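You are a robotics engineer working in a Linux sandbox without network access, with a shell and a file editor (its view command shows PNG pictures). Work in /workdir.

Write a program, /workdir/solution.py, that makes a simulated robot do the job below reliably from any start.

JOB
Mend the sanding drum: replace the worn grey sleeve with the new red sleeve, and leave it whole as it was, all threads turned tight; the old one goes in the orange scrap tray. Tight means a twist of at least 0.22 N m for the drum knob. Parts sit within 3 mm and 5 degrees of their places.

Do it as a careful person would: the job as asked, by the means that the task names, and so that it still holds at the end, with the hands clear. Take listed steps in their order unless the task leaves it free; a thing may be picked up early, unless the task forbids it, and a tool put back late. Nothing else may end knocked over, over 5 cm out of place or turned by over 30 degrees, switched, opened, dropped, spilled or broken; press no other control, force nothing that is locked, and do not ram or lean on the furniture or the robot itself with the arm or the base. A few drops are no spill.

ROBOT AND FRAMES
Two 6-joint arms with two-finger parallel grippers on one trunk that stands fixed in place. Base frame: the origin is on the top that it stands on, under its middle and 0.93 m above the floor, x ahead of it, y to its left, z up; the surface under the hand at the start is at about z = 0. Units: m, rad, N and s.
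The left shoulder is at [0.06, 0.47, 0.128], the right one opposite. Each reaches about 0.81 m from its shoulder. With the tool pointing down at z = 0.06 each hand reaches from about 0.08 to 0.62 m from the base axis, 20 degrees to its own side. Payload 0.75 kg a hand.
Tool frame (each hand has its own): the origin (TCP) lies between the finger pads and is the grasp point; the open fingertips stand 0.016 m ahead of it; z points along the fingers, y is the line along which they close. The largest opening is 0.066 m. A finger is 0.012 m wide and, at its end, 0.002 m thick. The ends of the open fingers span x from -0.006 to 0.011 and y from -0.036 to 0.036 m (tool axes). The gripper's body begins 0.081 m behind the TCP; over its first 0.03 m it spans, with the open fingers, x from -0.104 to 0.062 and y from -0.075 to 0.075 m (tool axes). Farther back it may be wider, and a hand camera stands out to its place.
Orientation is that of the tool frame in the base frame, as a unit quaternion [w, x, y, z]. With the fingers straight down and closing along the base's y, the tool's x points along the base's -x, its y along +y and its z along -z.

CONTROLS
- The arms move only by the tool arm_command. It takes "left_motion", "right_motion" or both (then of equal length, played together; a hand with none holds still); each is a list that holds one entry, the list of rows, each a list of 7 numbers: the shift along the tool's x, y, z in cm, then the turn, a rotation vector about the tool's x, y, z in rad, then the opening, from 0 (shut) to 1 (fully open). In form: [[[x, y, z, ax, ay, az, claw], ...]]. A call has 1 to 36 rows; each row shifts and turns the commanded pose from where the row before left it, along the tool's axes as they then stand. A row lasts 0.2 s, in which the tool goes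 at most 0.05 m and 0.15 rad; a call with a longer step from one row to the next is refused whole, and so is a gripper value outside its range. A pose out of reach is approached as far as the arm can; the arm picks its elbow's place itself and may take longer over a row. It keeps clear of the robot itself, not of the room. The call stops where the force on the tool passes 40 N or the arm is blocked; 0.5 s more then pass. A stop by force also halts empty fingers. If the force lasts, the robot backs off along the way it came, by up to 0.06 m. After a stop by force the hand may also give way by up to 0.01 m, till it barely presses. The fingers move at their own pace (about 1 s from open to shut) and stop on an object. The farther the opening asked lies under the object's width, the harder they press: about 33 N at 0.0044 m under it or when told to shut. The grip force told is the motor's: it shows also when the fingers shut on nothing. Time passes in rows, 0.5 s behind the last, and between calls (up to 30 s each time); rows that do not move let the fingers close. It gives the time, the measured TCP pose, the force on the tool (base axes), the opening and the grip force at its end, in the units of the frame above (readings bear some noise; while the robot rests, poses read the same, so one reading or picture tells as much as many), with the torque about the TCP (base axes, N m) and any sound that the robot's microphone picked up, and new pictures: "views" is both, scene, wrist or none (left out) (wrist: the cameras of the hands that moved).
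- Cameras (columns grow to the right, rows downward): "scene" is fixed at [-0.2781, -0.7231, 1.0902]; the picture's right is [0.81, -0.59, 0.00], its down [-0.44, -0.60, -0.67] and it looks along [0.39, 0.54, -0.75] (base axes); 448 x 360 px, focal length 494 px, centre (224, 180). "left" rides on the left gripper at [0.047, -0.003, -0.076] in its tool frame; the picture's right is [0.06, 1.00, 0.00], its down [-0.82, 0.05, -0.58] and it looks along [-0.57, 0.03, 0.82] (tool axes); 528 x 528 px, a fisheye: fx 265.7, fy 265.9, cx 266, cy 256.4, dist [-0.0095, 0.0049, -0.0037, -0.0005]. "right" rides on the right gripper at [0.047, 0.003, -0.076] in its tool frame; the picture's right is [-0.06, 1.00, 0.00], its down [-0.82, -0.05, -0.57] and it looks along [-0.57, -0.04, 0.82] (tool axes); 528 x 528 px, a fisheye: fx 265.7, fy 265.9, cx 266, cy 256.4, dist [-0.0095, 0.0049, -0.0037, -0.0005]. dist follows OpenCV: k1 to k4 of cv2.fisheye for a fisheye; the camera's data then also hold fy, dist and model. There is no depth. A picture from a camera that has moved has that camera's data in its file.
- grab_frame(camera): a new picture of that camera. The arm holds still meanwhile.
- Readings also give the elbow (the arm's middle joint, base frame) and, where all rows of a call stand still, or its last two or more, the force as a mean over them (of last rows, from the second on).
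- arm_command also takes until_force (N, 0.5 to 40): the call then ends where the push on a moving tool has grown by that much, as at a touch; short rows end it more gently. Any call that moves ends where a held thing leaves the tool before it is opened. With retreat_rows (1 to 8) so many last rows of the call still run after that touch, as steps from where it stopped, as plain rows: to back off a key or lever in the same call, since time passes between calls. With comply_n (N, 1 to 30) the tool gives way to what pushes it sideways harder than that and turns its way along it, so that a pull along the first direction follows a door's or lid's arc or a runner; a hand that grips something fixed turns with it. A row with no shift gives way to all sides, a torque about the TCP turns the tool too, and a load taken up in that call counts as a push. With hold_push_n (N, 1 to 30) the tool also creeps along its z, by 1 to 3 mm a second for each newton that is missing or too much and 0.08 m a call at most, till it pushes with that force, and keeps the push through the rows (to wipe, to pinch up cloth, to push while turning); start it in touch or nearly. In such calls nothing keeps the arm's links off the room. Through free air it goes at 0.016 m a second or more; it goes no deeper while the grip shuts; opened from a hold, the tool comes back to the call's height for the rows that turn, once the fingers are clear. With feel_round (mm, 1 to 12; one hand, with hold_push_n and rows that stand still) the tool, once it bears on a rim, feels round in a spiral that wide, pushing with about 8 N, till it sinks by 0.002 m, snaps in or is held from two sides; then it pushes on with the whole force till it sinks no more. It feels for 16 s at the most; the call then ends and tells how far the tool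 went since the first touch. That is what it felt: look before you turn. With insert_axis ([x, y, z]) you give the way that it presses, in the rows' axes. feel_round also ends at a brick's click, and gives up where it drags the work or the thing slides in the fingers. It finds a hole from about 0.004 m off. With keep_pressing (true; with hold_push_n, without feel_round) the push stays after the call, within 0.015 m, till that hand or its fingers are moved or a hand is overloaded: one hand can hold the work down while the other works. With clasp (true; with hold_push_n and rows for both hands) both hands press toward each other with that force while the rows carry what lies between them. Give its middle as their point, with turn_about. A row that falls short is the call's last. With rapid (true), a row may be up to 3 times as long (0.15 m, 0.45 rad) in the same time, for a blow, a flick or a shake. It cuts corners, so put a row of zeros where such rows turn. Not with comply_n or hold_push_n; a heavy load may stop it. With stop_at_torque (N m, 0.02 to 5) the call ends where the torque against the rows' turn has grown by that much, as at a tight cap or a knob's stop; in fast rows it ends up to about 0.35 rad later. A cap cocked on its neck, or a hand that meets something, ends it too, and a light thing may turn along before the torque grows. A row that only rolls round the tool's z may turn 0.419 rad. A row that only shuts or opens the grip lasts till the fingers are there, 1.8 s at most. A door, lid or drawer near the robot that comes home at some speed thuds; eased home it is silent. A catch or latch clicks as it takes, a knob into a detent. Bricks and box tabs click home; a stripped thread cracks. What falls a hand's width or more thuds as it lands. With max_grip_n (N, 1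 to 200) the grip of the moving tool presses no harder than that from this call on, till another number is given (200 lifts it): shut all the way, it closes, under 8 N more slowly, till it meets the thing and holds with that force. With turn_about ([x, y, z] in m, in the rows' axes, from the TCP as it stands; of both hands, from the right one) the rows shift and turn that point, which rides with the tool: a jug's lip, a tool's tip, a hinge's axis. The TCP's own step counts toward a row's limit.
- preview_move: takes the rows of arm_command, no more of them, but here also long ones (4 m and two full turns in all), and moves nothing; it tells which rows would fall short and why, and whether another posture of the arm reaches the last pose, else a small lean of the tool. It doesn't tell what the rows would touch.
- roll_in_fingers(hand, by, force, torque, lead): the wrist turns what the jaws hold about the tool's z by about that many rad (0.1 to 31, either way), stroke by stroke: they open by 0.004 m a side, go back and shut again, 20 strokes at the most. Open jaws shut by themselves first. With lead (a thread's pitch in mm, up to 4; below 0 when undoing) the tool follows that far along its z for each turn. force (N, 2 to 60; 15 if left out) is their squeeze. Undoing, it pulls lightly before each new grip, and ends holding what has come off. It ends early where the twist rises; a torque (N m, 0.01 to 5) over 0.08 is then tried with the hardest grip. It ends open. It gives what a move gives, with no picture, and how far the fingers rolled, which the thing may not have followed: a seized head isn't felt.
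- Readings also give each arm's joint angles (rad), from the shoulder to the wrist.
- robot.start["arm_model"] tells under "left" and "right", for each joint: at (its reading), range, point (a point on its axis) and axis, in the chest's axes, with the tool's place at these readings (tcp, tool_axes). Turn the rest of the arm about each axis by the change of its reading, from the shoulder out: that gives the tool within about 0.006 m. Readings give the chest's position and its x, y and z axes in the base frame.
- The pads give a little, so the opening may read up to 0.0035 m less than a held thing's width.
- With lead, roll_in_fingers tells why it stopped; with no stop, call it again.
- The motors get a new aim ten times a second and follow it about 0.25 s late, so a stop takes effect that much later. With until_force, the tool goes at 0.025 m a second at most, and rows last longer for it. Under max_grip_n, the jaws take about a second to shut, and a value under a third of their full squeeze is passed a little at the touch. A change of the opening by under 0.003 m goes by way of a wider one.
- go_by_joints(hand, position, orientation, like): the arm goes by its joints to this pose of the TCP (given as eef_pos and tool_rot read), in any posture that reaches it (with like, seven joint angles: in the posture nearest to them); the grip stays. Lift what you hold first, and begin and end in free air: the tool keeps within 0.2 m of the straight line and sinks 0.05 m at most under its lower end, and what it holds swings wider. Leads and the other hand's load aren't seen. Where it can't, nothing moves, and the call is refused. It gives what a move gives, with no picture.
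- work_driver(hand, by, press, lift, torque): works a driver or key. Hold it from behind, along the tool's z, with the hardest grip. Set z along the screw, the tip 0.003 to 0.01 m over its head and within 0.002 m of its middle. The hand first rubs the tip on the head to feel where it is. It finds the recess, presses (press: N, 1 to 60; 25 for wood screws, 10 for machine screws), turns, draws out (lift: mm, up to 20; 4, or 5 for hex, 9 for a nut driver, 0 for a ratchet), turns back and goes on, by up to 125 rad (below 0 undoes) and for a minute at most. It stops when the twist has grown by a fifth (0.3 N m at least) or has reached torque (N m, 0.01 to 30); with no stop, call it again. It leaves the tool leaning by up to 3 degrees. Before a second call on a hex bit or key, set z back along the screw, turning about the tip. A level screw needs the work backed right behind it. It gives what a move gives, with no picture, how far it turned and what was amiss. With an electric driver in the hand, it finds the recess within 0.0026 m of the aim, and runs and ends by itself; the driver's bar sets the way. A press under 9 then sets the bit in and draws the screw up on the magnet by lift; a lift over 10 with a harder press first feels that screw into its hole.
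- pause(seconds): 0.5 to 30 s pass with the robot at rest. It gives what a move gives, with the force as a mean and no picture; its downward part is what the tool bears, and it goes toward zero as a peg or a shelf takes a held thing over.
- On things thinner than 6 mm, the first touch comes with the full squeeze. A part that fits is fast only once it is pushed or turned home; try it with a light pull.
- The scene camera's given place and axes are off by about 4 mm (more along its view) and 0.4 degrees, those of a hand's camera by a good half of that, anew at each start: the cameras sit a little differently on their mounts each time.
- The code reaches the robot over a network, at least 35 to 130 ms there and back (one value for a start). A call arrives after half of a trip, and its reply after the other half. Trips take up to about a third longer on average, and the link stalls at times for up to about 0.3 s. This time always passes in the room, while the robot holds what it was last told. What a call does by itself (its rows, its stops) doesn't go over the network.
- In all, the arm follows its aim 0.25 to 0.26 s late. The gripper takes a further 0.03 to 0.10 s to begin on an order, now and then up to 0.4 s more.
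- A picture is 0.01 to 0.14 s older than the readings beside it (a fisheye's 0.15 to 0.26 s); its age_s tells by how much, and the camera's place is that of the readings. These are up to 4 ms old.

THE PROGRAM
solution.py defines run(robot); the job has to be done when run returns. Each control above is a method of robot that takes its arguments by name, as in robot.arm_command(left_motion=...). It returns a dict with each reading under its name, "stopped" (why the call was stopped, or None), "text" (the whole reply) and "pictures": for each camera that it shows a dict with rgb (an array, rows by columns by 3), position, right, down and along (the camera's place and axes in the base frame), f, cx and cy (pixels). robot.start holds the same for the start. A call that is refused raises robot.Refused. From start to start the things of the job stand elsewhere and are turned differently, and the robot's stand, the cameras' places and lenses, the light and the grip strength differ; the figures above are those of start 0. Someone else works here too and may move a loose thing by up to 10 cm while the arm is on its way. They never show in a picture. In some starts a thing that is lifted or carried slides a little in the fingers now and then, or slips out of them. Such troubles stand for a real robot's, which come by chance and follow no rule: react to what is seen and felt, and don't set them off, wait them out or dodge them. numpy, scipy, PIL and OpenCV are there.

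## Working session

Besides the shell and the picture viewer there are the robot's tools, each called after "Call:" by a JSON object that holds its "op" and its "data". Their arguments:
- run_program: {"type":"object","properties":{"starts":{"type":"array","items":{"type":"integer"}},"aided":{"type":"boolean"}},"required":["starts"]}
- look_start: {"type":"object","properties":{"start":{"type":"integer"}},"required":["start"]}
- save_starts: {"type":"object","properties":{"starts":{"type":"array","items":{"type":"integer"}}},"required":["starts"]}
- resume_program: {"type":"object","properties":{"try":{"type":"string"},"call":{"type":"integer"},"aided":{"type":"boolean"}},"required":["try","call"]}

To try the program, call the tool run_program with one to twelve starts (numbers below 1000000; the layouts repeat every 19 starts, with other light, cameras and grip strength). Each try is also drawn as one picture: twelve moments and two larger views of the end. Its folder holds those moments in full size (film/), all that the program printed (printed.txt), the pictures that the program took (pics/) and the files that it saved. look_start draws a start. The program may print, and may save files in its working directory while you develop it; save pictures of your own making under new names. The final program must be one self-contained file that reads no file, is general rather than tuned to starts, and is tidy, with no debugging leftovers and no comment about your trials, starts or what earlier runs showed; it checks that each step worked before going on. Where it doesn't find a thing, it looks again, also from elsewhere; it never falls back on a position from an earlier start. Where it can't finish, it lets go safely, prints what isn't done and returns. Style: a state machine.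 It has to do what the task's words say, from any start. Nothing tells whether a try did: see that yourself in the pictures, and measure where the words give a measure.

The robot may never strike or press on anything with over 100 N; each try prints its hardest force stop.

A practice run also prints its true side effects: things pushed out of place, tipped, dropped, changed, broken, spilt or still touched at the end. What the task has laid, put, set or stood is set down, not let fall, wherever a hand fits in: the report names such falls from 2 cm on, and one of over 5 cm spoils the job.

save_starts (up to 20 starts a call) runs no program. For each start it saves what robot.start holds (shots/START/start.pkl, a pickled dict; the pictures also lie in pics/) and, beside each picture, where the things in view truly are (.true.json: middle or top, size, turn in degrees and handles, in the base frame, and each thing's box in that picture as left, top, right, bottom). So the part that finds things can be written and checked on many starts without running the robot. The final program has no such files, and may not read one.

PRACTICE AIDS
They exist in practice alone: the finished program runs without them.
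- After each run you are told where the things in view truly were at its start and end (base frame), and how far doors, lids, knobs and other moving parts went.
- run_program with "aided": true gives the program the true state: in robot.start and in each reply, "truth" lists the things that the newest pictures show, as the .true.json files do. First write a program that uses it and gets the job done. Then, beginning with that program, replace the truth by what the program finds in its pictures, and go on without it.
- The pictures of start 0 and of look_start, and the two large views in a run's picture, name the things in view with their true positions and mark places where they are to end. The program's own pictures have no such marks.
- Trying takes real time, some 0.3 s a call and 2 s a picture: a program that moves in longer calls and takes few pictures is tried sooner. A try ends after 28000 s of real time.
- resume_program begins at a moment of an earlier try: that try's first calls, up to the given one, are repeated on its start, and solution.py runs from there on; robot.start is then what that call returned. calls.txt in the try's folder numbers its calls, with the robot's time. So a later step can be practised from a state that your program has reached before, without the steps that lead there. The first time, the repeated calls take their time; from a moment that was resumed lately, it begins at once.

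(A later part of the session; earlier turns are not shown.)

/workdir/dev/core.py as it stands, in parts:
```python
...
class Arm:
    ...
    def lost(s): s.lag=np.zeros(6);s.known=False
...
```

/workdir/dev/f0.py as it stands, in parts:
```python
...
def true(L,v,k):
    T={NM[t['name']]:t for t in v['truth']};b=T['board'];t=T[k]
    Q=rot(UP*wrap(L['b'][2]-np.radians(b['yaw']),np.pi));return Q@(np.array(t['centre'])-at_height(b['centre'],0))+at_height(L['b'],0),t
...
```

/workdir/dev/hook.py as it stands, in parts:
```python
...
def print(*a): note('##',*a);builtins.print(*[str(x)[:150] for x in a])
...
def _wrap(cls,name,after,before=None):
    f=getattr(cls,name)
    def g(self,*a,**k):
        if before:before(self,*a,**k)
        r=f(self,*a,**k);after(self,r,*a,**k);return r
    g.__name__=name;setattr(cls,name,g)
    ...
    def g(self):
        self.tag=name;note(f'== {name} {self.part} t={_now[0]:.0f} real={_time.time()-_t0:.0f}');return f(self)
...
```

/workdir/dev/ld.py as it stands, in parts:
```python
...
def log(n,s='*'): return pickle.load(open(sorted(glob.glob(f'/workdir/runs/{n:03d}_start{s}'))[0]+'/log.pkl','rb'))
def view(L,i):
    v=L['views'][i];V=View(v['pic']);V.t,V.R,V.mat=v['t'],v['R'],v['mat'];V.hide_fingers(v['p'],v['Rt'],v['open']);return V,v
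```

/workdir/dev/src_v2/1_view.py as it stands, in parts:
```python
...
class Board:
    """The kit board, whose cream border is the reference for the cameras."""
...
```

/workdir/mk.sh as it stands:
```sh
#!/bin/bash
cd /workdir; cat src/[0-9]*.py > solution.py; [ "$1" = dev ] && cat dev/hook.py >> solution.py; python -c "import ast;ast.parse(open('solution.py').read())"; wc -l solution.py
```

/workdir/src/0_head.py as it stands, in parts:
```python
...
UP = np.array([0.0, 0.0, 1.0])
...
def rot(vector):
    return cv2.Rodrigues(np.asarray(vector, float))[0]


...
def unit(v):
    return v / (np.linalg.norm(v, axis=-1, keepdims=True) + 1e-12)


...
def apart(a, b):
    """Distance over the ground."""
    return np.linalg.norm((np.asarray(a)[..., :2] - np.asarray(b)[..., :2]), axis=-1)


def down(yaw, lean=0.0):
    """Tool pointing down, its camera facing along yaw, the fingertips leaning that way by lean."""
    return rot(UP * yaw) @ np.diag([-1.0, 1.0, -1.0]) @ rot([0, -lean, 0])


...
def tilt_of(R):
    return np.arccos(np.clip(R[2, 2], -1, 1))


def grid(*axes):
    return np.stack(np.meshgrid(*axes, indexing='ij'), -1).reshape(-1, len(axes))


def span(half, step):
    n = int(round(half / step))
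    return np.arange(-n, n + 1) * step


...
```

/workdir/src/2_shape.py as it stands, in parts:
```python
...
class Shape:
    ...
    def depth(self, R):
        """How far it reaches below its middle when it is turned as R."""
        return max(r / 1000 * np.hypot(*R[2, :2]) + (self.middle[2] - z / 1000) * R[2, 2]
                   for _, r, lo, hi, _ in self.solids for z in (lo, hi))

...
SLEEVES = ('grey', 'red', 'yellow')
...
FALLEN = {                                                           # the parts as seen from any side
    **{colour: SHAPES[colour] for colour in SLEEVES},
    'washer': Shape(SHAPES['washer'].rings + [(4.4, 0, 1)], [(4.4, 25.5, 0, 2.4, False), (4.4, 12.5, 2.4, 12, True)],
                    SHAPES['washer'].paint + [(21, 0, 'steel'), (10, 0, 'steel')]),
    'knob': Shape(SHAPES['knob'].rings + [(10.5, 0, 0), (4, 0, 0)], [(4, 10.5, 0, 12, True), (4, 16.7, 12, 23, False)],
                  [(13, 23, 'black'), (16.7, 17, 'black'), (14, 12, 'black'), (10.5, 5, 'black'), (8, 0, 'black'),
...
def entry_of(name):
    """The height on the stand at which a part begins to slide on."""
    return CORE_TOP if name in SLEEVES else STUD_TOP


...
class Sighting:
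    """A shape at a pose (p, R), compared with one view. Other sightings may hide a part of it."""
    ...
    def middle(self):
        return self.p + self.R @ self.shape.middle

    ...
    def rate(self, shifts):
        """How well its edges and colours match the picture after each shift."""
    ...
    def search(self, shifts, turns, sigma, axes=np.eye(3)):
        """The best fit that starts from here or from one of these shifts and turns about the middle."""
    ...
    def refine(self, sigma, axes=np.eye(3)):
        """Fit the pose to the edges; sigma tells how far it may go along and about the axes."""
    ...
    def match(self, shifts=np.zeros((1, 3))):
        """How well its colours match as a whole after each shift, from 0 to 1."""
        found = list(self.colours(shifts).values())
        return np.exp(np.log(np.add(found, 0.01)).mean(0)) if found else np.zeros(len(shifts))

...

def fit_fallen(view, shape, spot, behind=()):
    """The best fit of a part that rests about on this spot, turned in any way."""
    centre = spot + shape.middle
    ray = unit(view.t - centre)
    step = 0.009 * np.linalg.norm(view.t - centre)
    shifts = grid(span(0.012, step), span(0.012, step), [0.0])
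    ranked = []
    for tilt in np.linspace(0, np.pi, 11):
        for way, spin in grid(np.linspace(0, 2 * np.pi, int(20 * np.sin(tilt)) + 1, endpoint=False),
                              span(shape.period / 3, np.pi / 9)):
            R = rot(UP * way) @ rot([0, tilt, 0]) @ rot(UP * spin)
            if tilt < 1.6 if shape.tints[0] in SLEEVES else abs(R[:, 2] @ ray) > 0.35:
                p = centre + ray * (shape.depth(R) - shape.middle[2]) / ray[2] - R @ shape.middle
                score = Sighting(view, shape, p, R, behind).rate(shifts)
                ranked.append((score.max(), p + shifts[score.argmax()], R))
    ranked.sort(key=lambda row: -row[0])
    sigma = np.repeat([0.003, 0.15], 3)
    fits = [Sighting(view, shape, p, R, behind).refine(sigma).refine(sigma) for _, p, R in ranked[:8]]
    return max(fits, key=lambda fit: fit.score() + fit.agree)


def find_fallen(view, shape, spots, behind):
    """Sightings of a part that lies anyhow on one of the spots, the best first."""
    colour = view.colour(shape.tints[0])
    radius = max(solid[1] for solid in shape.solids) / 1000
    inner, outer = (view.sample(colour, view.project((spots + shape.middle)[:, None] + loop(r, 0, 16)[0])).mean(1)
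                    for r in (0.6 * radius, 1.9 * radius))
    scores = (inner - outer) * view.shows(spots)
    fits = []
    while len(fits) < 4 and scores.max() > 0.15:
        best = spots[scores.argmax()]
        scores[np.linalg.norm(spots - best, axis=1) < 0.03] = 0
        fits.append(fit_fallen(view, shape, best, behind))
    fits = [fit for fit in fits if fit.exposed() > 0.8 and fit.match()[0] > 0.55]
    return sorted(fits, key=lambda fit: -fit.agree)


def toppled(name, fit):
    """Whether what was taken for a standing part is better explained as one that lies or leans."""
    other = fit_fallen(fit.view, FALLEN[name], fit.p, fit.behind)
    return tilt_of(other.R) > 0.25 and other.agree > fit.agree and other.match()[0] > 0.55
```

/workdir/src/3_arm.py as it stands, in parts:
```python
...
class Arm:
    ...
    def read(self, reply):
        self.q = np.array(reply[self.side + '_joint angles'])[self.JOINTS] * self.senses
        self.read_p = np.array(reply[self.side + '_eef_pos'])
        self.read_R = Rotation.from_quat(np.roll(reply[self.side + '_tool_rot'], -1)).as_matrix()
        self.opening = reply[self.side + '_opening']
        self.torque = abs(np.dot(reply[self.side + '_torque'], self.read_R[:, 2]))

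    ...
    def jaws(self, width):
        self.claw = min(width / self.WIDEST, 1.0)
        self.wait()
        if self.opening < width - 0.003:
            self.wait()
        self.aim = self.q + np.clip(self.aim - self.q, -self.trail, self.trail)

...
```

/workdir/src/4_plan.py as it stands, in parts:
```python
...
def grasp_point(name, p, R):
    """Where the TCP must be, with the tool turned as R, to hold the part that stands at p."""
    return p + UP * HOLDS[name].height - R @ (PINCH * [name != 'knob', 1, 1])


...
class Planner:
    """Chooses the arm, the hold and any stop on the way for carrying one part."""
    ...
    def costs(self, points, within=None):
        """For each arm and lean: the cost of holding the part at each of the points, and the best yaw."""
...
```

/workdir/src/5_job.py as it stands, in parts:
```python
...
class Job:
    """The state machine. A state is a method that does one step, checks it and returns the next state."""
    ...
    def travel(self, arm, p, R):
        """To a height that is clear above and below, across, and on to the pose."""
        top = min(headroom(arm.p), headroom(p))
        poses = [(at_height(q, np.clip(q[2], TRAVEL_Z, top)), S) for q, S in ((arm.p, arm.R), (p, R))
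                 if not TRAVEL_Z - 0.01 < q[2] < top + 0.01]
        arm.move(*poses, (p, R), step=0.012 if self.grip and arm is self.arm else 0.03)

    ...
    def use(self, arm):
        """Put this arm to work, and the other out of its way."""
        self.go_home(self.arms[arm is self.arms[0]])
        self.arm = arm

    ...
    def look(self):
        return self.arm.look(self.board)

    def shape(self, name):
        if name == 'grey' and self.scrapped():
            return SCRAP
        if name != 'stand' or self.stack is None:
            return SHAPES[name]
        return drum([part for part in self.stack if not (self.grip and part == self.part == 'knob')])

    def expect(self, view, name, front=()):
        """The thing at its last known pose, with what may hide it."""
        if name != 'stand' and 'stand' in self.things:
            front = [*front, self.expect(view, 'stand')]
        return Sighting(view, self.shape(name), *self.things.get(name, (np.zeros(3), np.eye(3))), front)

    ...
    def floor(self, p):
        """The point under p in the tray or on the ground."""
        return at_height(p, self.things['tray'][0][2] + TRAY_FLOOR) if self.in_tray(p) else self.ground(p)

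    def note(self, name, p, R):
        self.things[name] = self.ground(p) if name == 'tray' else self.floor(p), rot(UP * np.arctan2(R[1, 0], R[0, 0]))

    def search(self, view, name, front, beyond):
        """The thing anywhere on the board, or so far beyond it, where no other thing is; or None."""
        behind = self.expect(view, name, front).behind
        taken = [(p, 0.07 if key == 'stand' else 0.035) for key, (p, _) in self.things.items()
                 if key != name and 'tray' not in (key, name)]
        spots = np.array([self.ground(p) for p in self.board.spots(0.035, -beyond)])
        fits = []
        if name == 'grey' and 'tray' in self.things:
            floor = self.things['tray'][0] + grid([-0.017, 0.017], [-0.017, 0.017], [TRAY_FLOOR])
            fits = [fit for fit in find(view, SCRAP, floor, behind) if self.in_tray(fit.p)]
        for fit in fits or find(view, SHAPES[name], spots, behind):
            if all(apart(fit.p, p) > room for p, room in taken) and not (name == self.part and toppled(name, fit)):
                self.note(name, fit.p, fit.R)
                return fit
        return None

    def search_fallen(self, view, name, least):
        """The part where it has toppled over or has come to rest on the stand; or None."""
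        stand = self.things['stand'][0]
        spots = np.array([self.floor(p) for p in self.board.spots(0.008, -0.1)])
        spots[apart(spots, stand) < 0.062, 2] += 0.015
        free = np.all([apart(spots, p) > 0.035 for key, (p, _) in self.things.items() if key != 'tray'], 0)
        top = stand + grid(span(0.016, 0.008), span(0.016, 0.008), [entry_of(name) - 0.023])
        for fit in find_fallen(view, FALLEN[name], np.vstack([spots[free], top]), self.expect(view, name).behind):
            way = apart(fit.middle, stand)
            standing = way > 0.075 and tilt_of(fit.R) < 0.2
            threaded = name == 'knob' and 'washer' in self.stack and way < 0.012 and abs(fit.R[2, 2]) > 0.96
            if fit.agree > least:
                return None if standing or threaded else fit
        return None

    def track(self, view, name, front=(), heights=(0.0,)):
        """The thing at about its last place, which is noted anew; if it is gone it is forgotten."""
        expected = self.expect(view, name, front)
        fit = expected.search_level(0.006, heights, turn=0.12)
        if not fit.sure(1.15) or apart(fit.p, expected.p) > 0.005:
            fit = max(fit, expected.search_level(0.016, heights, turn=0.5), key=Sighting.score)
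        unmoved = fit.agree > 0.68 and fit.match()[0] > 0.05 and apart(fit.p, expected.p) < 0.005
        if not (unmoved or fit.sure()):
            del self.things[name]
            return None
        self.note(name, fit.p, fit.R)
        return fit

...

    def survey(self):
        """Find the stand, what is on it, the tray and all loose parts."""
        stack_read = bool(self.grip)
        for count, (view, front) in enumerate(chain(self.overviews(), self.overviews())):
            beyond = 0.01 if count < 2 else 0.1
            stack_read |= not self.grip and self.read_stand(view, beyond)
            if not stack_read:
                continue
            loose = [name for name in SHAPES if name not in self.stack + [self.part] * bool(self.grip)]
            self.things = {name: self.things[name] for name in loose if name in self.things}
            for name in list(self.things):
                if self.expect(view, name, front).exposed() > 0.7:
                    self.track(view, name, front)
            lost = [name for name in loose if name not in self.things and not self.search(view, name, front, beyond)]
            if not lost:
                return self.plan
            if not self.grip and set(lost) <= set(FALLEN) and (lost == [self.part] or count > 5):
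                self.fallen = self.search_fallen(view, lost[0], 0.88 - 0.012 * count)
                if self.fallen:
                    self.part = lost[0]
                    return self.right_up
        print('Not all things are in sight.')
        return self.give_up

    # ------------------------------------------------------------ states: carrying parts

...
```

```bash
cd /workdir && cat dev/f9.py; echo ------; cat dev/f10.py; echo ------; cat dev/drop2.py; echo -----; cat dev/hook.py; echo ----; cat dev/ld.py; cat dev/sum.sh dev/fl.sh; ls dev
```

```text
from f3 import *
D=pickle.load(open('knobviews.pkl','rb'))
shape=FALLEN['knob']
LAY=np.array([loop(10.5,z,36)[0] for z in(0,3,6,9,12)]+[loop(star,z,36)[0] for z in(12.5,14.5,16.5,18.5,21)]+[loop(9,23,36)[0]])/1000
def one(o):
    _,s,i,v,st,stack,c,t=o;V,_=view({'views':[v]},0);behind=[Sighting(V,drum(stack),st)]
    centre=at_height(c,.011)+[.003,-.002,0]+shape.middle;ray=unit(V.t-centre);centre=c+ray*(.0225-c[2])/ray[2]+[.003,-.002,0]
    step=.009*np.linalg.norm(V.t-centre);shifts=grid(span(.009,step),span(.009,step),[0.])
    H=[];dist=np.linalg.norm(V.t-centre);w=int(.034*266/dist);dark=-V.log.mean(2)
    for tilt in np.radians([0,18,36,55.5,72,90,108,126,144,162,180]):
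        for way,spin in grid(np.linspace(0,2*np.pi,int(24*np.sin(tilt))+1,endpoint=False),span(np.pi/9,np.pi/9)):
            R=rot(UP*way)@rot([0,tilt,0])@rot(UP*spin)
            p=centre+ray*(shape.depth(R)-shape.middle[2])/ray[2]-R@shape.middle
            S=Sighting(V,shape,p,R,behind);sc=S.rate(shifts)
            H.append([sc.max(),p+shifts[sc.argmax()],R,round(np.degrees(tilt))])
    def ncc(p,R):
        uv=V.project(LAY@R.T+p);o=V.project(centre).round()-w-6
        m=np.zeros((2*w+12,2*w+12),np.uint8)
        for P in uv:cv2.fillPoly(m,[((P-o)*16).round().astype(np.int32)],1,8,4)
        im=V.sample(dark,(o+grid(np.arange(2*w+12),np.arange(2*w+12))[:,::-1])).reshape(m.shape)
        return np.corrcoef(m.ravel(),im.ravel())[0,1]
    H.sort(key=lambda h:-h[0]);out=[];cnt={}
    for sc,p,R,T in H:
        cnt[T]=cnt.get(T,0)+1
        if cnt[T]>(6 if T in(56,90) else 3):continue
        sg=np.repeat([.003,.06],3);f=Sighting(V,shape,p,R,behind).refine(sg).refine(sg)
        br=Sighting(V,SHAPES['knob'],f.p,f.R,behind).colours().get('brass',[np.nan])[0]
        out.append((T,np.degrees(tilt_of(f.R)),np.degrees(np.arctan2(f.R[1,2],f.R[0,2])),sc,f.agree,f.match()[0],ncc(f.p,f.R),abs(f.R[:,2]@ray),br,np.linalg.norm(f.middle-c)))
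    return s,i,v['tag'],t['tilt'],dist,np.array(out)
if __name__=='__main__':
    pickle.dump(Pool(2).map(one,D),open('f9.pkl','wb'))
------
import pickle,numpy as np
R=pickle.load(open('f9.pkl','rb'))
def ev(name,fn):
    res={}
    for s,i,tag,T,dist,H in R:
        if T==45:continue
        k=np.argmax(fn(H));ok=abs(H[k,1]-T)<13
        res.setdefault((tag[0],55 if T==56 else T),[]).append(ok)
    print(f'{name:28s}',{k:f'{sum(v)}/{len(v)}' for k,v in sorted(res.items())},sum(sum(v) for v in res.values()))
rest=lambda H:np.isin(H[:,0],(0,56,90,180))
ev('agree',lambda H:H[:,4]);ev('2agree+m',lambda H:2*H[:,4]+H[:,5]);ev('2a+m noedge',lambda H:2*H[:,4]+H[:,5]+(H[:,7]>.35))
ev('rate',lambda H:H[:,3]);ev('ncc',lambda H:H[:,6]);ev('a+3ncc',lambda H:H[:,4]+3*H[:,6]);ev('a+m/2+3ncc',lambda H:H[:,4]+H[:,5]/2+3*H[:,6])
for b in(.1,.2,5):
    ev(f'rest{b} 2a+m',lambda H:2*H[:,4]+H[:,5]+b*rest(H));ev(f'rest{b} rate',lambda H:H[:,3]+b*rest(H));ev(f'rest{b} a+m/2+3ncc',lambda H:H[:,4]+H[:,5]/2+3*H[:,6]+b*rest(H))
------

# ---- throw test
PLAN=['knob','washer','yellow','knob','washer','red','knob','washer','washer'];_rng=[None];_todo=list(PLAN)
MOST_TROUBLES=30;MOST_STEPS=90
_plan=Job.plan;_deliver=Job.deliver;_throw=[0]
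def plan(self):
    if _rng[0] is None:_rng[0]=np.random.default_rng(int(abs(self.robot.start['left_eef_pos'][0]*1e4)+abs(self.robot.start['right_eef_pos'][1]*1e6)))
    if self.grip or len(self.stack)>1:return _plan(self)
    note('## READY',{k:_T[k]['tilt'] for k in('knob','washer','yellow','red')},round(_now[0]))
    if not _todo:note('## test ends');return self.give_up
    q=self.part=_todo[0];self.tag='plan';pl=Planner(self.arms,self.board,self.things,q);here=self.place_of(q)
    self.leg=pl.route(here,(self.things['stand'][0],'stand'),False);self.use(self.leg.arm);_throw[0]=1;return self.fetch
def deliver(self):
    if not _throw[0]:return _deliver(self)
    _throw[0]=0;_todo.pop(0);r=_rng[0];arm=self.arm;pl=Planner(self.arms,self.board,self.things,self.part)
    for _ in range(2000):
        p=at_height(pl.spots[r.integers(len(pl.spots))],r.uniform(.1,.17));yaw=r.uniform(-2,2);lean=r.uniform(.6,1.3)
        if self.board.margin(p)>.06 and pl.clearance(p[None],down(yaw,lean),None,HAND_AND_WRIST)[0]>.02 and arm.manages(p,yaw,lean):break
    hi=at_height(p,TRAVEL_Z);self.travel(arm,hi,down(yaw));arm.move((hi,down(yaw,lean)),(p,down(yaw,lean)));arm.jaws(arm.WIDEST);arm.wait(10);arm.move((hi,down(yaw,lean)),(hi,down(yaw)))
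    g=self.grip;self.grip=None;_truth(self.robot.grab_frame(camera='scene'));self.grip=g
    t=_T[self.part];note('## LANDED',self.part,t['centre'],t['tilt'],'stand',_T['stand']['centre'][:2],'tray',_T['tray']['centre'][:2])
    raise Trouble('held thing left')
plan.__name__='plan';Job.plan=plan;deliver.__name__='deliver';Job.deliver=deliver
def print(*a):note('##',*a)
-----


# ---- dev hook
import pickle,time as _time,traceback,builtins
np.set_printoptions(linewidth=220,suppress=True,precision=4)
_f=open('log.txt','w');_L=dict(views=[]);_T={};_t0=_time.time();_now=[0]
_NM={'worn grey sleeve':'grey','new red sleeve':'red','yellow sleeve':'yellow','flange washer':'washer','drum knob':'knob','sanding drum stand':'stand','orange scrap tray':'tray','sanding drum kit board':'board'}
def note(*a): _f.write(' '.join(str(i) for i in a)+'\n');_f.flush()
def print(*a): note('##',*a);builtins.print(*[str(x)[:150] for x in a])
def mm(v): return (np.asarray(v)*1000).round(1).tolist()
def _wrap(cls,name,after,before=None):
    f=getattr(cls,name)
    def g(self,*a,**k):
        if before:before(self,*a,**k)
        r=f(self,*a,**k);after(self,r,*a,**k);return r
    g.__name__=name;setattr(cls,name,g)
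def _read(self,r,reply):
    _now[0]=reply['time'];self.F=reply[self.side+'_wrist_force']
    if reply.get('stopped'):note('   STOP',reply['stopped'][:130],self.F,round(self.torque,2))
    _truth(reply)
def _truth(reply):
    if reply.get('truth'):
        for t in reply['truth']:
            k=_NM.get(t['name'])
            if k:
                o=_T.get(k);_T[k]=t
                if o and (np.linalg.norm(np.subtract(o['centre'],t['centre']))>.012 or abs(o['tilt']-t['tilt'])>8) and not(_J[0] and _J[0].part==k and _J[0].grip):note('   TRUTH',k,o['centre'],o['tilt'],'->',t['centre'],t['tilt'])
    for w in('sound','heard','microphone'):
        for l in reply.get('text','').split('\n'):
            if w in l:note('   SOUND',l[:120])
_J=[None]
_wrap(Arm,'read',_read)
def _snap(self):
    r=self.robot.grab_frame(camera=self.side);_truth(r);return r['pictures'][self.side]
Arm.snap=_snap
def _loc(self,n,view,doubt): view.n=n
_wrap(Board,'locate',_loc)
def _look(self,V,board):
    J=_J[0];_L['views'].append(dict(h=self.side,pic=V.lens,R=V.R,t=V.t,p=self.p,Rt=self.R,open=self.opening,truth=list(_T.values()),things=dict(J.things),stack=J.stack,grip=J.grip,part=J.part,tag=J.tag,mat=V.mat));_L['b']=[*board.p[:2],board.yaw]
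    V.i=len(_L['views'])-1
    note(f'  [{V.i}] t{_now[0]:.0f}',self.side[0],'n',V.n,'p',mm(self.p),'ax',np.degrees(self.R[:2,2]).round(1),'yaw',round(np.degrees(yaw_of(self.R))),'off',mm(self.shift),np.degrees(self.twist).round(1),'o',self.opening,'F',self.F,'elb',self.q[2])
_wrap(Arm,'look',_look)
def _true(k):
    t=_T.get(k);b=_T.get('board');J=_J[0]
    if not t or not b:return None
    Q=rot(UP*wrap(J.board.yaw-np.radians(b['yaw']),np.pi));return Q@(np.array(t['centre'])-at_height(b['centre'],0))+at_height(J.board.p,0)
def _desc(k,f):
    if f is None:return f'{k} None'
    c=_true(k);e='' if c is None else f"err {mm(f.on_axis({'stand':.0675,'tray':.014}.get(k,f.shape.height/2))-c)} T{_T[k]['centre']} {_T[k]['yaw']} tilt {_T[k]['tilt']}"
    return f"{k} {f.agree:.2f} { {str(a):round(float(b[0]),2) for a,b in f.colours().items()} } x{f.exposed():.2f} {mm(f.p)} tilt {np.degrees(tilt_of(f.R)):.0f} {e}"
_wrap(Job,'track',lambda s,f,v,k,*a,**kw:note('      sight',_desc(k,f)))
_wrap(Job,'search',lambda s,f,v,k,*a,**kw:note('      SEARCH',_desc(k,f)))
_wrap(Job,'search_fallen',lambda s,f,v,k,l:note('      FALLEN',f'least {l:.2f}',_desc(k,f),f and np.degrees(np.arctan2(f.R[1,2],f.R[0,2])).round()))
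_wrap(Planner,'righting',lambda s,r,*a:note('      righting',r[0].side,np.degrees(r[1:]).round()))
_wrap(Planner,'room_to_lean',lambda s,r,*a:note('      room',mm(r[0]),round(np.degrees(r[1]))))
_wrap(Job,'take_fallen',lambda s,r,*a:note('      taken',mm(r[0]),r[1][:,2].round(2),'q',s.arm.q))
_wrap(Job,'see_held',lambda s,f,v:note('      held',_desc(s.part,f),'in tool',mm(s.grip[0])))
_wrap(Job,'knob_on',lambda s,r,st:note('      on',_desc('knob',r[0]),'rise',r[1] and mm(r[1])))
_wrap(Job,'held_over_stand',lambda s,r,**k:note('      offset',mm(r[1])))
_wrap(Job,'read_stack',lambda s,r,st:note('      stack',r))
_wrap(Planner,'route',lambda s,L,*a,**k:note('      leg',s.name,L.arm.side,f'c{L.cost:.1f} lean {L.lean}',np.degrees([L.yaw_from,L.yaw_to]).round(),L.to))
_wrap(Arm,'roll',lambda s,r,a,**k:note('      roll',round(a,2),'j6',s.q[5],'T',round(s.torque,2),'o',s.opening,'p',mm(s.p)))
_wrap(Arm,'jaws',lambda s,r,w:note('      jaws',w,s.opening,'p',mm(s.p)))
_wrap(Arm,'wait',lambda s,r,n=3:n>3 and note('      wait T',round(s.torque,2)))
def _state(name):
    f=getattr(Job,name)
    def g(self):
        self.tag=name;note(f'== {name} {self.part} t={_now[0]:.0f} real={_time.time()-_t0:.0f}');return f(self)
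    g.__name__=name;setattr(Job,name,g)
for _n in 'find_board survey plan fetch lift deliver set_down fit unscrew screw tighten inspect finish recover give_up'.split()+[n for n in ('right_up',) if hasattr(Job,n)]:_state(_n)
def run(robot):
    J=Job(robot);_J[0]=J
    try:J.run()
    except Exception:note(traceback.format_exc());builtins.print(traceback.format_exc()[-600:])
    finally:
        _L['mounts']={a.side:(a.mount_t,a.mount_R) for a in J.arms};pickle.dump(_L,open('log.pkl','wb'))
----
import sys,glob,pickle,time,json
from common import start,truth,dots
from plot import grid as sheet
def build(*names):
    return ''.join(open(f).read() for f in sorted(glob.glob('/workdir/src/[0-9]*.py')) if not names or f.split('/')[-1][0] in names)
exec(compile(build(),'sol','exec'))
np.set_printoptions(linewidth=200,suppress=True,precision=4)
def quat(q): return Rotation.from_quat(np.roll(q,-1)).as_matrix()
def log(n,s='*'): return pickle.load(open(sorted(glob.glob(f'/workdir/runs/{n:03d}_start{s}'))[0]+'/log.pkl','rb'))
def view(L,i):
    v=L['views'][i];V=View(v['pic']);V.t,V.R,V.mat=v['t'],v['R'],v['mat'];V.hide_fingers(v['p'],v['Rt'],v['open']);return V,v
#!/bin/bash
# usage: sum.sh RUN
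for d in /workdir/runs/$(printf %03d $1)_*; do echo "--- $(basename $d): $(grep -c '^== unscrew' $d/log.txt) un, $(grep -c '^== screw' $d/log.txt) sc, $(grep -c '^== tighten' $d/log.txt) ti, $(grep '^==' $d/log.txt | tail -1)"; grep -n -E "^##|TRUTH|STOP|SOUND|Error|File" $d/log.txt | grep -v -E "torque grew|## Done" | cut -c1-${2:-170} | head -${3:-25}; done
#!/bin/bash
# fl.sh RUN START [n]: fall story
grep -n -E "^##|FALLEN.*tilt|righting|taken|STOP|Error|File" /workdir/runs/$(printf %03d $1)_start$2/log.txt | grep -v -E "torque grew|held thing left|## DROP" | sed -E "s/\{[^}]*\}//; s/ +/ /g; s/ stand \[.*//; s/ q \[.*//; s/x[01]\.[0-9]+ \[[^]]*\]//; s/T\[[^]]*\] [-0-9.]+/T/; s/## //; s/least //" | cut -c1-${4:-150} | awk -F: '{k=$0;sub(/^[0-9]+:/,"",k);if(k!=p)print;p=k}' | head -${3:-40}
brk.py
c1.py
c2.py
c3.py
cal.py
col.py
common.py
core.py
drop.py
drop2.py
e2.py
e3.py
e4.py
e5.py
e6.py
e7.py
e8.py
ehead.py
f0.py
f1.py
f10.py
f2.py
f3.py
f4.py
f5.pkl
f5.py
f6.py
f7.py
f8.py
f9.pkl
f9.py
fits.py
fl.sh
hook.py
k1.py
kin0.py
knobviews.pkl
ld.py
m0.png
m1.png
m1.py
m2.py
m3.py
m4.py
m5.py
m6.py
m7.py
mkres.py
mont.py
ov.py
p1.py
plot.py
reg.py
res.py
sheet.py
show.py
slides.py
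solution_v1.py
solution_v2.py
src_v1
src_v2
stackviews.pkl
sum.sh
t1.py
t2.py
t3.py
t4.py
t5.py
t6.py
tab.py
v1.py
v10.py
v2.py
v3.py
v4.py
v5.py
v6.py
v7.py
v8.py
v9.py
vis0.py
z.png
z.py
z1.png
z2.png
```

```bash
cd /workdir && cp -r src dev/src_v3a && python - <<'E'
import re
p='src/2_shape.py';s=open(p).read()
a=s.index('def fit_fallen');b=s.index('def find_fallen')
s=s[:a]+'''def fit_fallen(view, shape, spot, behind):
    """The best fit of a part that rests about on this spot, turned in any way."""
    centre = spot + shape.middle
    ray = unit(view.t - centre)
    step = 0.009 * np.linalg.norm(view.t - centre)
    shifts = grid(span(0.012, step), span(0.012, step), [0.0])
    sigma = np.repeat([0.003, 0.08], 3)
    fits = []
    for tilt in np.arange(6 if shape.tints[0] in SLEEVES else 11) * np.pi / 10:
        ranked = []
        for way, spin in grid(np.linspace(0, 2 * np.pi, int(24 * np.sin(tilt)) + 1, endpoint=False),
                              span(shape.period / 3, np.pi / 9)):
            R = rot(UP * way) @ rot([0, tilt, 0]) @ rot(UP * spin)
            if shape.height > 0.02 or abs(R[:, 2] @ ray) > 0.35:       # edge-on, a flat part fits any line
                p = centre + ray * (shape.depth(R) - shape.middle[2]) / ray[2] - R @ shape.middle
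                score = Sighting(view, shape, p, R, behind).rate(shifts)
                ranked.append((score.max(), p + shifts[score.argmax()], R))
        ranked.sort(key=lambda row: -row[0])
        fits += [Sighting(view, shape, p, R, behind).refine(sigma).refine(sigma) for _, p, R in ranked[:4]]
    return max(fits, key=lambda fit: fit.agree + min(fit.match()[0], 0.6))


'''+s[b:]
s=s[:s.index('\n\ndef toppled')]
open(p,'w').write(s)

p='src/5_job.py';s=open(p).read()
s=s.replace(" and not (name == self.part and toppled(name, fit)):",":")
a=s.index('    def search_fallen');b=s.index('    def track(')
s=s[:a]+'''    def search_fallen(self, view, name, least, near=None):
        """The part however it lies, on the ground, on the stand's foot or on its top; or None."""
        stand = self.things['stand'][0]
        spots = np.array([self.floor(p) for p in self.board.spots(0.008, -0.1)])
        spots[apart(spots, stand) < 0.062, 2] += 0.015
        others = [p for key, (p, _) in self.things.items() if key not in ('tray', name)]
        top = stand + grid(span(0.016, 0.008), span(0.016, 0.008), [entry_of(name) - 0.023])
        spots = np.vstack([spots[np.all([apart(spots, p) > 0.035 for p in others], 0)], top])
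        if near is not None:
            spots = spots[np.linalg.norm((spots - near) * [1, 1, 0.3], axis=1) < 0.035]
        for fit in find_fallen(view, FALLEN[name], spots, self.expect(view, name).behind):
            if fit.agree > least:
                on_stud = 'washer' in self.stack and apart(fit.middle, stand) < 0.012 and fit.R[2, 2] > 0.96
                return None if on_stud else fit
        return None

'''+s[b:]
a=s.index("            lost = [name for name in loose if name not in self.things and not");b=s.index("        print('Not all things")
s=s[:a]+'''            lost = [name for name in loose if name not in self.things
                    and (name == self.part or not self.search(view, name, front, beyond))]
            if not self.grip and set(lost) <= set(FALLEN) and (lost == [self.part] or lost and count > 5):
                name = lost[0]
                rough = self.search(view, name, front, beyond) or self.search_fallen(view, name, 0.8 - 0.01 * count)
                self.fallen = rough and self.examine(name, rough.middle)
                if self.fallen:
                    self.part = name
                    return self.right_up
            if set(loose) <= set(self.things):
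                return self.plan
'''+s[b:]
a=s.index("    def survey(self)")
s=s[:a]+'''    def examine(self, name, near):
        """Look closely at a part found anew; it is noted if it stands free, and else its sighting returned."""
        over = near + UP * 0.045
        ways = Planner(self.arms, self.board, self.things, name).costs(over[None])
        (arm, lean), (cost, yaw) = min(ways.items(), key=lambda way: way[1][0][0])
        if cost[0] > 90:
            return None
        self.use(arm)
        arm.jaws(arm.WIDEST)
        self.travel(arm, grasp_point(name, over, down(yaw[0], lean)), down(yaw[0], lean))
        fit = self.search_fallen(self.look(), name, 0.7, near)
        if fit and tilt_of(fit.R) < 0.2 and apart(fit.middle, self.things['stand'][0]) > 0.075:
            return self.note(name, fit.p, fit.R)
        if fit:
            self.things.pop(name, None)
        return fit

'''+s[a:]
open(p,'w').write(s)
p='dev/hook.py';s=open(p).read()
s=s.replace("_wrap(Job,'search_fallen',lambda s,f,v,k,l:note('      FALLEN',f'least {l:.2f}'","_wrap(Job,'search_fallen',lambda s,f,v,k,l,near=None:note('      FALLEN','far' if near is None else 'CLOSE'")
open(p,'w').write(s)
E
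cat dev/f3.py; python - <<'E'
import pickle,numpy as np
R=pickle.load(open('/workdir/dev/f9.pkl','rb'))
for s,i,tag,T,dist,H in R:
    if tag[0]=='r':
        k=H[:,4].argmax();print(s,i,T,round(dist,3),H[k,[1,4,5]].round(2),end=' | ')
E
```

```text
from f0 import *
from multiprocessing import Pool
def crop(V,fs,c,w=45,k=200):
    x,y=V.project(c);im=cv2.getRectSubPix(V.rgb[...,::-1].astype(np.uint8),(2*w,2*w),(float(x),float(y)));im=cv2.resize(im,(k,k),interpolation=cv2.INTER_CUBIC)
    for f,col in zip(fs,[(0,255,0),(0,0,255)]):
        P,_=f.edges()
        for u in (V.project(P@f.R.T+f.p)-[x,y])*k/(2*w)+k/2-.5: cv2.circle(im,tuple(u.round().astype(int).tolist()),0,col,-1)
    return im
def tstack(L,v,k):
    st=true(L,v,'stand')[0];out=[]
    for n in('grey','red','yellow','washer','knob'):
        try:c,t=true(L,v,n)
        except KeyError:continue
        if apart(c,st)<.004 and t['tilt']<5:out.append((c[2],n))
    return [n for _,n in sorted(out)]
def one(a):
    s,k=a;L,vs=views_of(21,s,k);out=[];B=Board(*L['b'])
    for i,c,t in vs[:8]:
        V,v=view(L,i);st=at_height(true(L,v,'stand')[0],MAT_Z);stack=tstack(L,v,k)
        behind=[Sighting(V,drum(stack),st)]
        sp=B.spots(.008,-.1);sp[:,2]=MAT_Z*(B.margin(sp)>0)+.015*(apart(sp,st)<.062);sp=sp[apart(sp,st)>.04]
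        for n in ('grey','red','yellow','washer','knob'):
            if n!=k and n not in stack: sp=sp[apart(sp,true(L,v,n)[0])>.03]
        sp=np.vstack([sp,st+grid(span(.016,.008),span(.016,.008),[entry_of(k)-.023])])
        t0=time.time();fs=find_fallen(V,FALLEN[k],sp,behind)
        out.append(f"{s} {k} {i} T{t['tilt']} {time.time()-t0:.0f}s | "+' | '.join(f"{'OK ' if np.linalg.norm(f.middle-c)<.012 else 'xx '}{np.degrees(tilt_of(f.R)):.0f}/{np.degrees(np.arctan2(f.R[1,2],f.R[0,2])):.0f} a{f.agree:.2f} m{f.match()[0]:.2f} x{f.exposed():.2f}" for f in fs[:3]))
    return out
if __name__=='__main__':
    for o in Pool(2).imap(one,CASES):print('\n'.join(o))
0 77 55 0.165 [53.14  0.82  0.81] | 0 78 55 0.123 [53.37  0.68  0.81] | 0 93 55 0.163 [53.04  0.91  0.85] | 0 94 55 0.133 [53.91  0.87  0.85] | 0 109 55 0.163 [52.38  0.87  0.77] | 0 116 56 0.172 [53.99  0.91  0.82] | 0 117 56 0.136 [54.12  0.92  0.81] | 0 135 56 0.172 [54.58  0.88  0.86] | 0 136 56 0.138 [54.69  0.83  0.82] | 1 45 56 0.166 [65.49  0.74  0.65] | 1 46 56 0.136 [60.21  0.74  0.69] | 1 49 0 0.17 [0.95 0.97 0.81] | 1 50 0 0.135 [0.52 0.98 0.87] | 1 53 0 0.177 [6.31 0.95 0.66] | 1 54 0 0.138 [1.59 0.95 0.68] | 1 88 90 0.171 [88.12  0.85  0.76] | 1 89 90 0.136 [87.61  0.84  0.78] | 1 100 56 0.166 [55.74  0.97  0.75] | 1 101 56 0.132 [55.66  0.94  0.64] | 1 131 55 0.179 [53.03  0.75  0.54] | 1 143 55 0.177 [92.9   0.67  0.62] | 1 177 55 0.13 [53.34  0.85  0.49] | 1 199 0 0.169 [1.42 0.93 0.85] | 1 200 0 0.133 [0.37 0.97 0.83] | 16 43 90 0.166 [92.49  0.74  0.78] | 16 44 90 0.121 [77.31  0.65  0.66] | 16 52 45 0.162 [42.89  0.93  0.82] | 16 53 45 0.128 [44.23  0.98  0.85] | 16 92 55 0.16 [53.98  0.92  0.75] | 16 93 55 0.129 [53.85  0.89  0.59] | 16 99 0 0.176 [0.96 0.98 0.8 ] | 16 100 0 0.134 [0.4  0.97 0.78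] | 16 116 56 0.159 [55.76  0.97  0.77] | 7 43 55 0.158 [53.06  0.97  0.71] | 7 44 55 0.132 [52.51  0.98  0.72] | 7 71 55 0.176 [52.44  0.78  0.86] | 7 72 55 0.14 [52.75  0.83  0.85] | 
```

```bash
cd /workdir && sed -i 's/fit.exposed() > 0.8 and fit.match()\[0\] > 0.55\]/fit.exposed() > 0.75 and fit.match()[0] > 0.45]/' src/2_shape.py && cat dev/f0.py | head -30 && cat > dev/f11.py <<'E'
from f3 import *
def job(L,v):
    J=Job.__new__(Job);J.board=Board(*L['b']);J.things=dict(v['things']);J.stack=v['stack'];J.grip=None;J.part=v['part'];return J
def one(a):
    n,s=a;L=log(n,s);out=[];last=-9
    for i,v in enumerate(L['views']):
        if v['tag']!='right_up':continue
        first=i-last>1;last=i
        if not first:continue
        k=v['part'];c,t=true(L,v,k);V,_=view(L,i);J=job(L,v);t0=time.time()
        f=J.search_fallen(V,k,0.,c+[.006,-.005,0]);dt=time.time()-t0
        o=f"{n} {s} {i} {k} T{t['tilt']} d{np.linalg.norm(V.t-c):.2f} {dt:.0f}s "+(f"{np.degrees(tilt_of(f.R)):.0f} a{f.agree:.2f} m{f.match()[0]:.2f} e{np.linalg.norm(f.middle-c)*1000:.0f}" if f else 'None')
        for q in('knob','washer','red'):
            if q!=k:
                J.things.pop(k,None);g=J.search_fallen(V,q,0.55,c+[.006,-.005,0])
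                if g:o+=f" || FALSE {q} {np.degrees(tilt_of(g.R)):.0f} a{g.agree:.2f} m{g.match()[0]:.2f}"
        out.append(o)
    return out
if __name__=='__main__':
    C=[(int(d.split('/')[-1][:3]),d.split('start')[-1]) for d in sorted(glob.glob('/workdir/runs/02[78]_*'))]
    for o in Pool(2).imap(one,C):print('\n'.join(o),flush=True)
E
cd dev && timeout 570 python f11.py
```

```text
from ld import *
CASES=[(0,'knob'),(1,'knob'),(2,'knob'),(5,'knob'),(13,'knob'),(4,'knob'),(18,'knob'),(16,'washer'),(9,'washer'),(7,'washer'),(7,'yellow'),(8,'yellow'),(3,'yellow')]
NM={'worn grey sleeve':'grey','new red sleeve':'red','yellow sleeve':'yellow','flange washer':'washer','drum knob':'knob','sanding drum stand':'stand','orange scrap tray':'tray','sanding drum kit board':'board'}
def true(L,v,k):
    T={NM[t['name']]:t for t in v['truth']};b=T['board'];t=T[k]
    Q=rot(UP*wrap(L['b'][2]-np.radians(b['yaw']),np.pi));return Q@(np.array(t['centre'])-at_height(b['centre'],0))+at_height(L['b'],0),t
def views_of(r,s,k):
    L=log(r,s);out=[]
    for i,v in enumerate(L['views']):
        if v['tag']!='survey' or i<3:continue
        c,t=true(L,v,k)
        if t['tilt']>5:out.append((i,c,t))
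    return L,out
if __name__=='__main__':
    rows=[]
    for s,k in CASES:
        L,vs=views_of(21,s,k);ims=[]
        for i,c,t in vs[:10]:
            V,v=view(L,i)
            if not V.shows(c[None])[0] or len(ims)>=4:continue
            x,y=V.project(c).astype(int);w=40 if c[2]<.1 else 60
            im=cv2.getRectSubPix(V.rgb[...,::-1].astype(np.uint8),(2*w,2*w),(float(x),float(y)));im=cv2.resize(im,(200,200),interpolation=cv2.INTER_CUBIC)
            cv2.putText(im,f"{s}:{i} {t['tilt']}",(2,12),0,.45,(0,255,255),1);ims.append(im)
        ims+= [np.zeros((200,200,3),np.uint8)]*(4-len(ims));rows+=ims
    print(t)
    cv2.imwrite('z.png',sheet(rows+[rows[0]*0]*4,8))

27 1 35 knob T55 d0.16 17s 54 a0.95 m0.79 e1
27 1 64 washer T25 d0.17 3s 22 a0.80 m0.69 e1 || FALSE knob 106 a0.66 m0.55


28 0 50 yellow T90 d0.17 4s 91 a1.00 m0.76 e1
28 0 77 knob T55 d0.16 8s 53 a0.82 m0.81 e1
28 0 93 knob T55 d0.16 8s 53 a0.91 m0.85 e3
28 0 109 knob T55 d0.16 8s 51 a0.66 m0.77 e1
28 0 116 knob T56 d0.17 8s 54 a0.90 m0.82 e2
28 0 135 knob T56 d0.17 8s 55 a0.88 m0.86 e2
28 1 45 knob T56 d0.16 8s 53 a0.74 m0.70 e2
28 1 49 knob T0 d0.17 8s 1 a0.98 m0.81 e4
28 1 53 knob T0 d0.18 7s 6 a0.94 m0.66 e3
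28 1 69 yellow T90 d0.18 2s 90 a1.00 m0.69 e2
28 1 88 knob T90 d0.16 8s 87 a0.84 m0.76 e3
28 1 100 knob T56 d0.16 8s 55 a0.96 m0.74 e3
28 1 131 knob T55 d0.18 8s 53 a0.79 m0.55 e3
28 1 143 knob T55 d0.17 7s 53 a0.80 m0.57 e3
28 1 163 knob T55 d0.18 7s 53 a0.76 m0.58 e4
28 1 176 knob T55 d0.17 8s 53 a0.82 m0.56 e3
28 1 195 knob T55 d0.17 8s 53 a0.81 m0.52 e3
28 1 199 knob T0 d0.17 8s 1 a0.93 m0.85 e3
28 16 43 knob T90 d0.16 7s 89 a0.69 m0.81 e12
28 16 52 knob T45 d0.16 15s 43 a0.92 m0.82 e4
28 16 81 red T90 d0.19 6s 91 a0.82 m0.67 e26
28 16 92 knob T55 d0.15 16s 54 a0.92 m0.75 e5
28 16 99 knob T0 d0.18 8s 1 a0.98 m0.80 e3
28 16 116 knob T56 d0.15 8s 56 a0.96 m0.77 e2
28 7 43 knob T55 d0.15 16s 53 a0.97 m0.71 e2
28 7 59 yellow T90 d0.18 4s 89 a1.00 m0.76 e0 || FALSE knob 90 a0.57 m0.48
28 7 71 knob T55 d0.17 9s 52 a0.78 m0.86 e3
```

```bash
cd /workdir && sed -i 's/name, 0.7, near)/name, 0.62, near)/' src/5_job.py && cat dev/drop.py && ./mk.sh dev && cat dev/drop.py >> solution.py
```

```text
# ---- drop test
_send=Arm.send;_dropped=set();_rng=[None]
def send(self,rows,**o):
    J=_J[0]
    if _rng[0] is None:_rng[0]=np.random.default_rng(int(abs(J.robot.start['left_eef_pos'][0]*1e4)+abs(J.robot.start['right_eef_pos'][1]*1e6)))
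    key=(J.part,J.leg and J.bound_for('stand')) if J else None
    if J and getattr(J,'tag','')=='deliver' and J.grip and self is J.arm and len(rows)>8 and key not in _dropped:
        _dropped.add(key)
        if _rng[0].random()<DROP:
            k=int(_rng[0].integers(1,len(rows)-2));a=max(0,k-3)
            if a:_send(self,rows[:a])
            m=[[*map(float,r),0. if i+a<k else 1.] for i,r in enumerate(rows[a:k+3])]
            self.read(self.robot.arm_command(**{self.side+'_motion':[m]}));self.aim=self.q
            _send(self,[np.zeros(6)]*8);note('## DROP',J.part,k,len(rows),mm(self.p));J.grip0=J.grip
            r=self.robot.grab_frame(camera='scene');g=J.grip;J.grip=None;_truth(r);J.grip=g
            t=_T[J.part];note('## LANDED',t['centre'],t['tilt'],'stand',_T['stand']['centre'])
            return 'the held thing left the tool'
    return _send(self,rows,**o)
Arm.send=send
DROP=1.0
1830 solution.py
```

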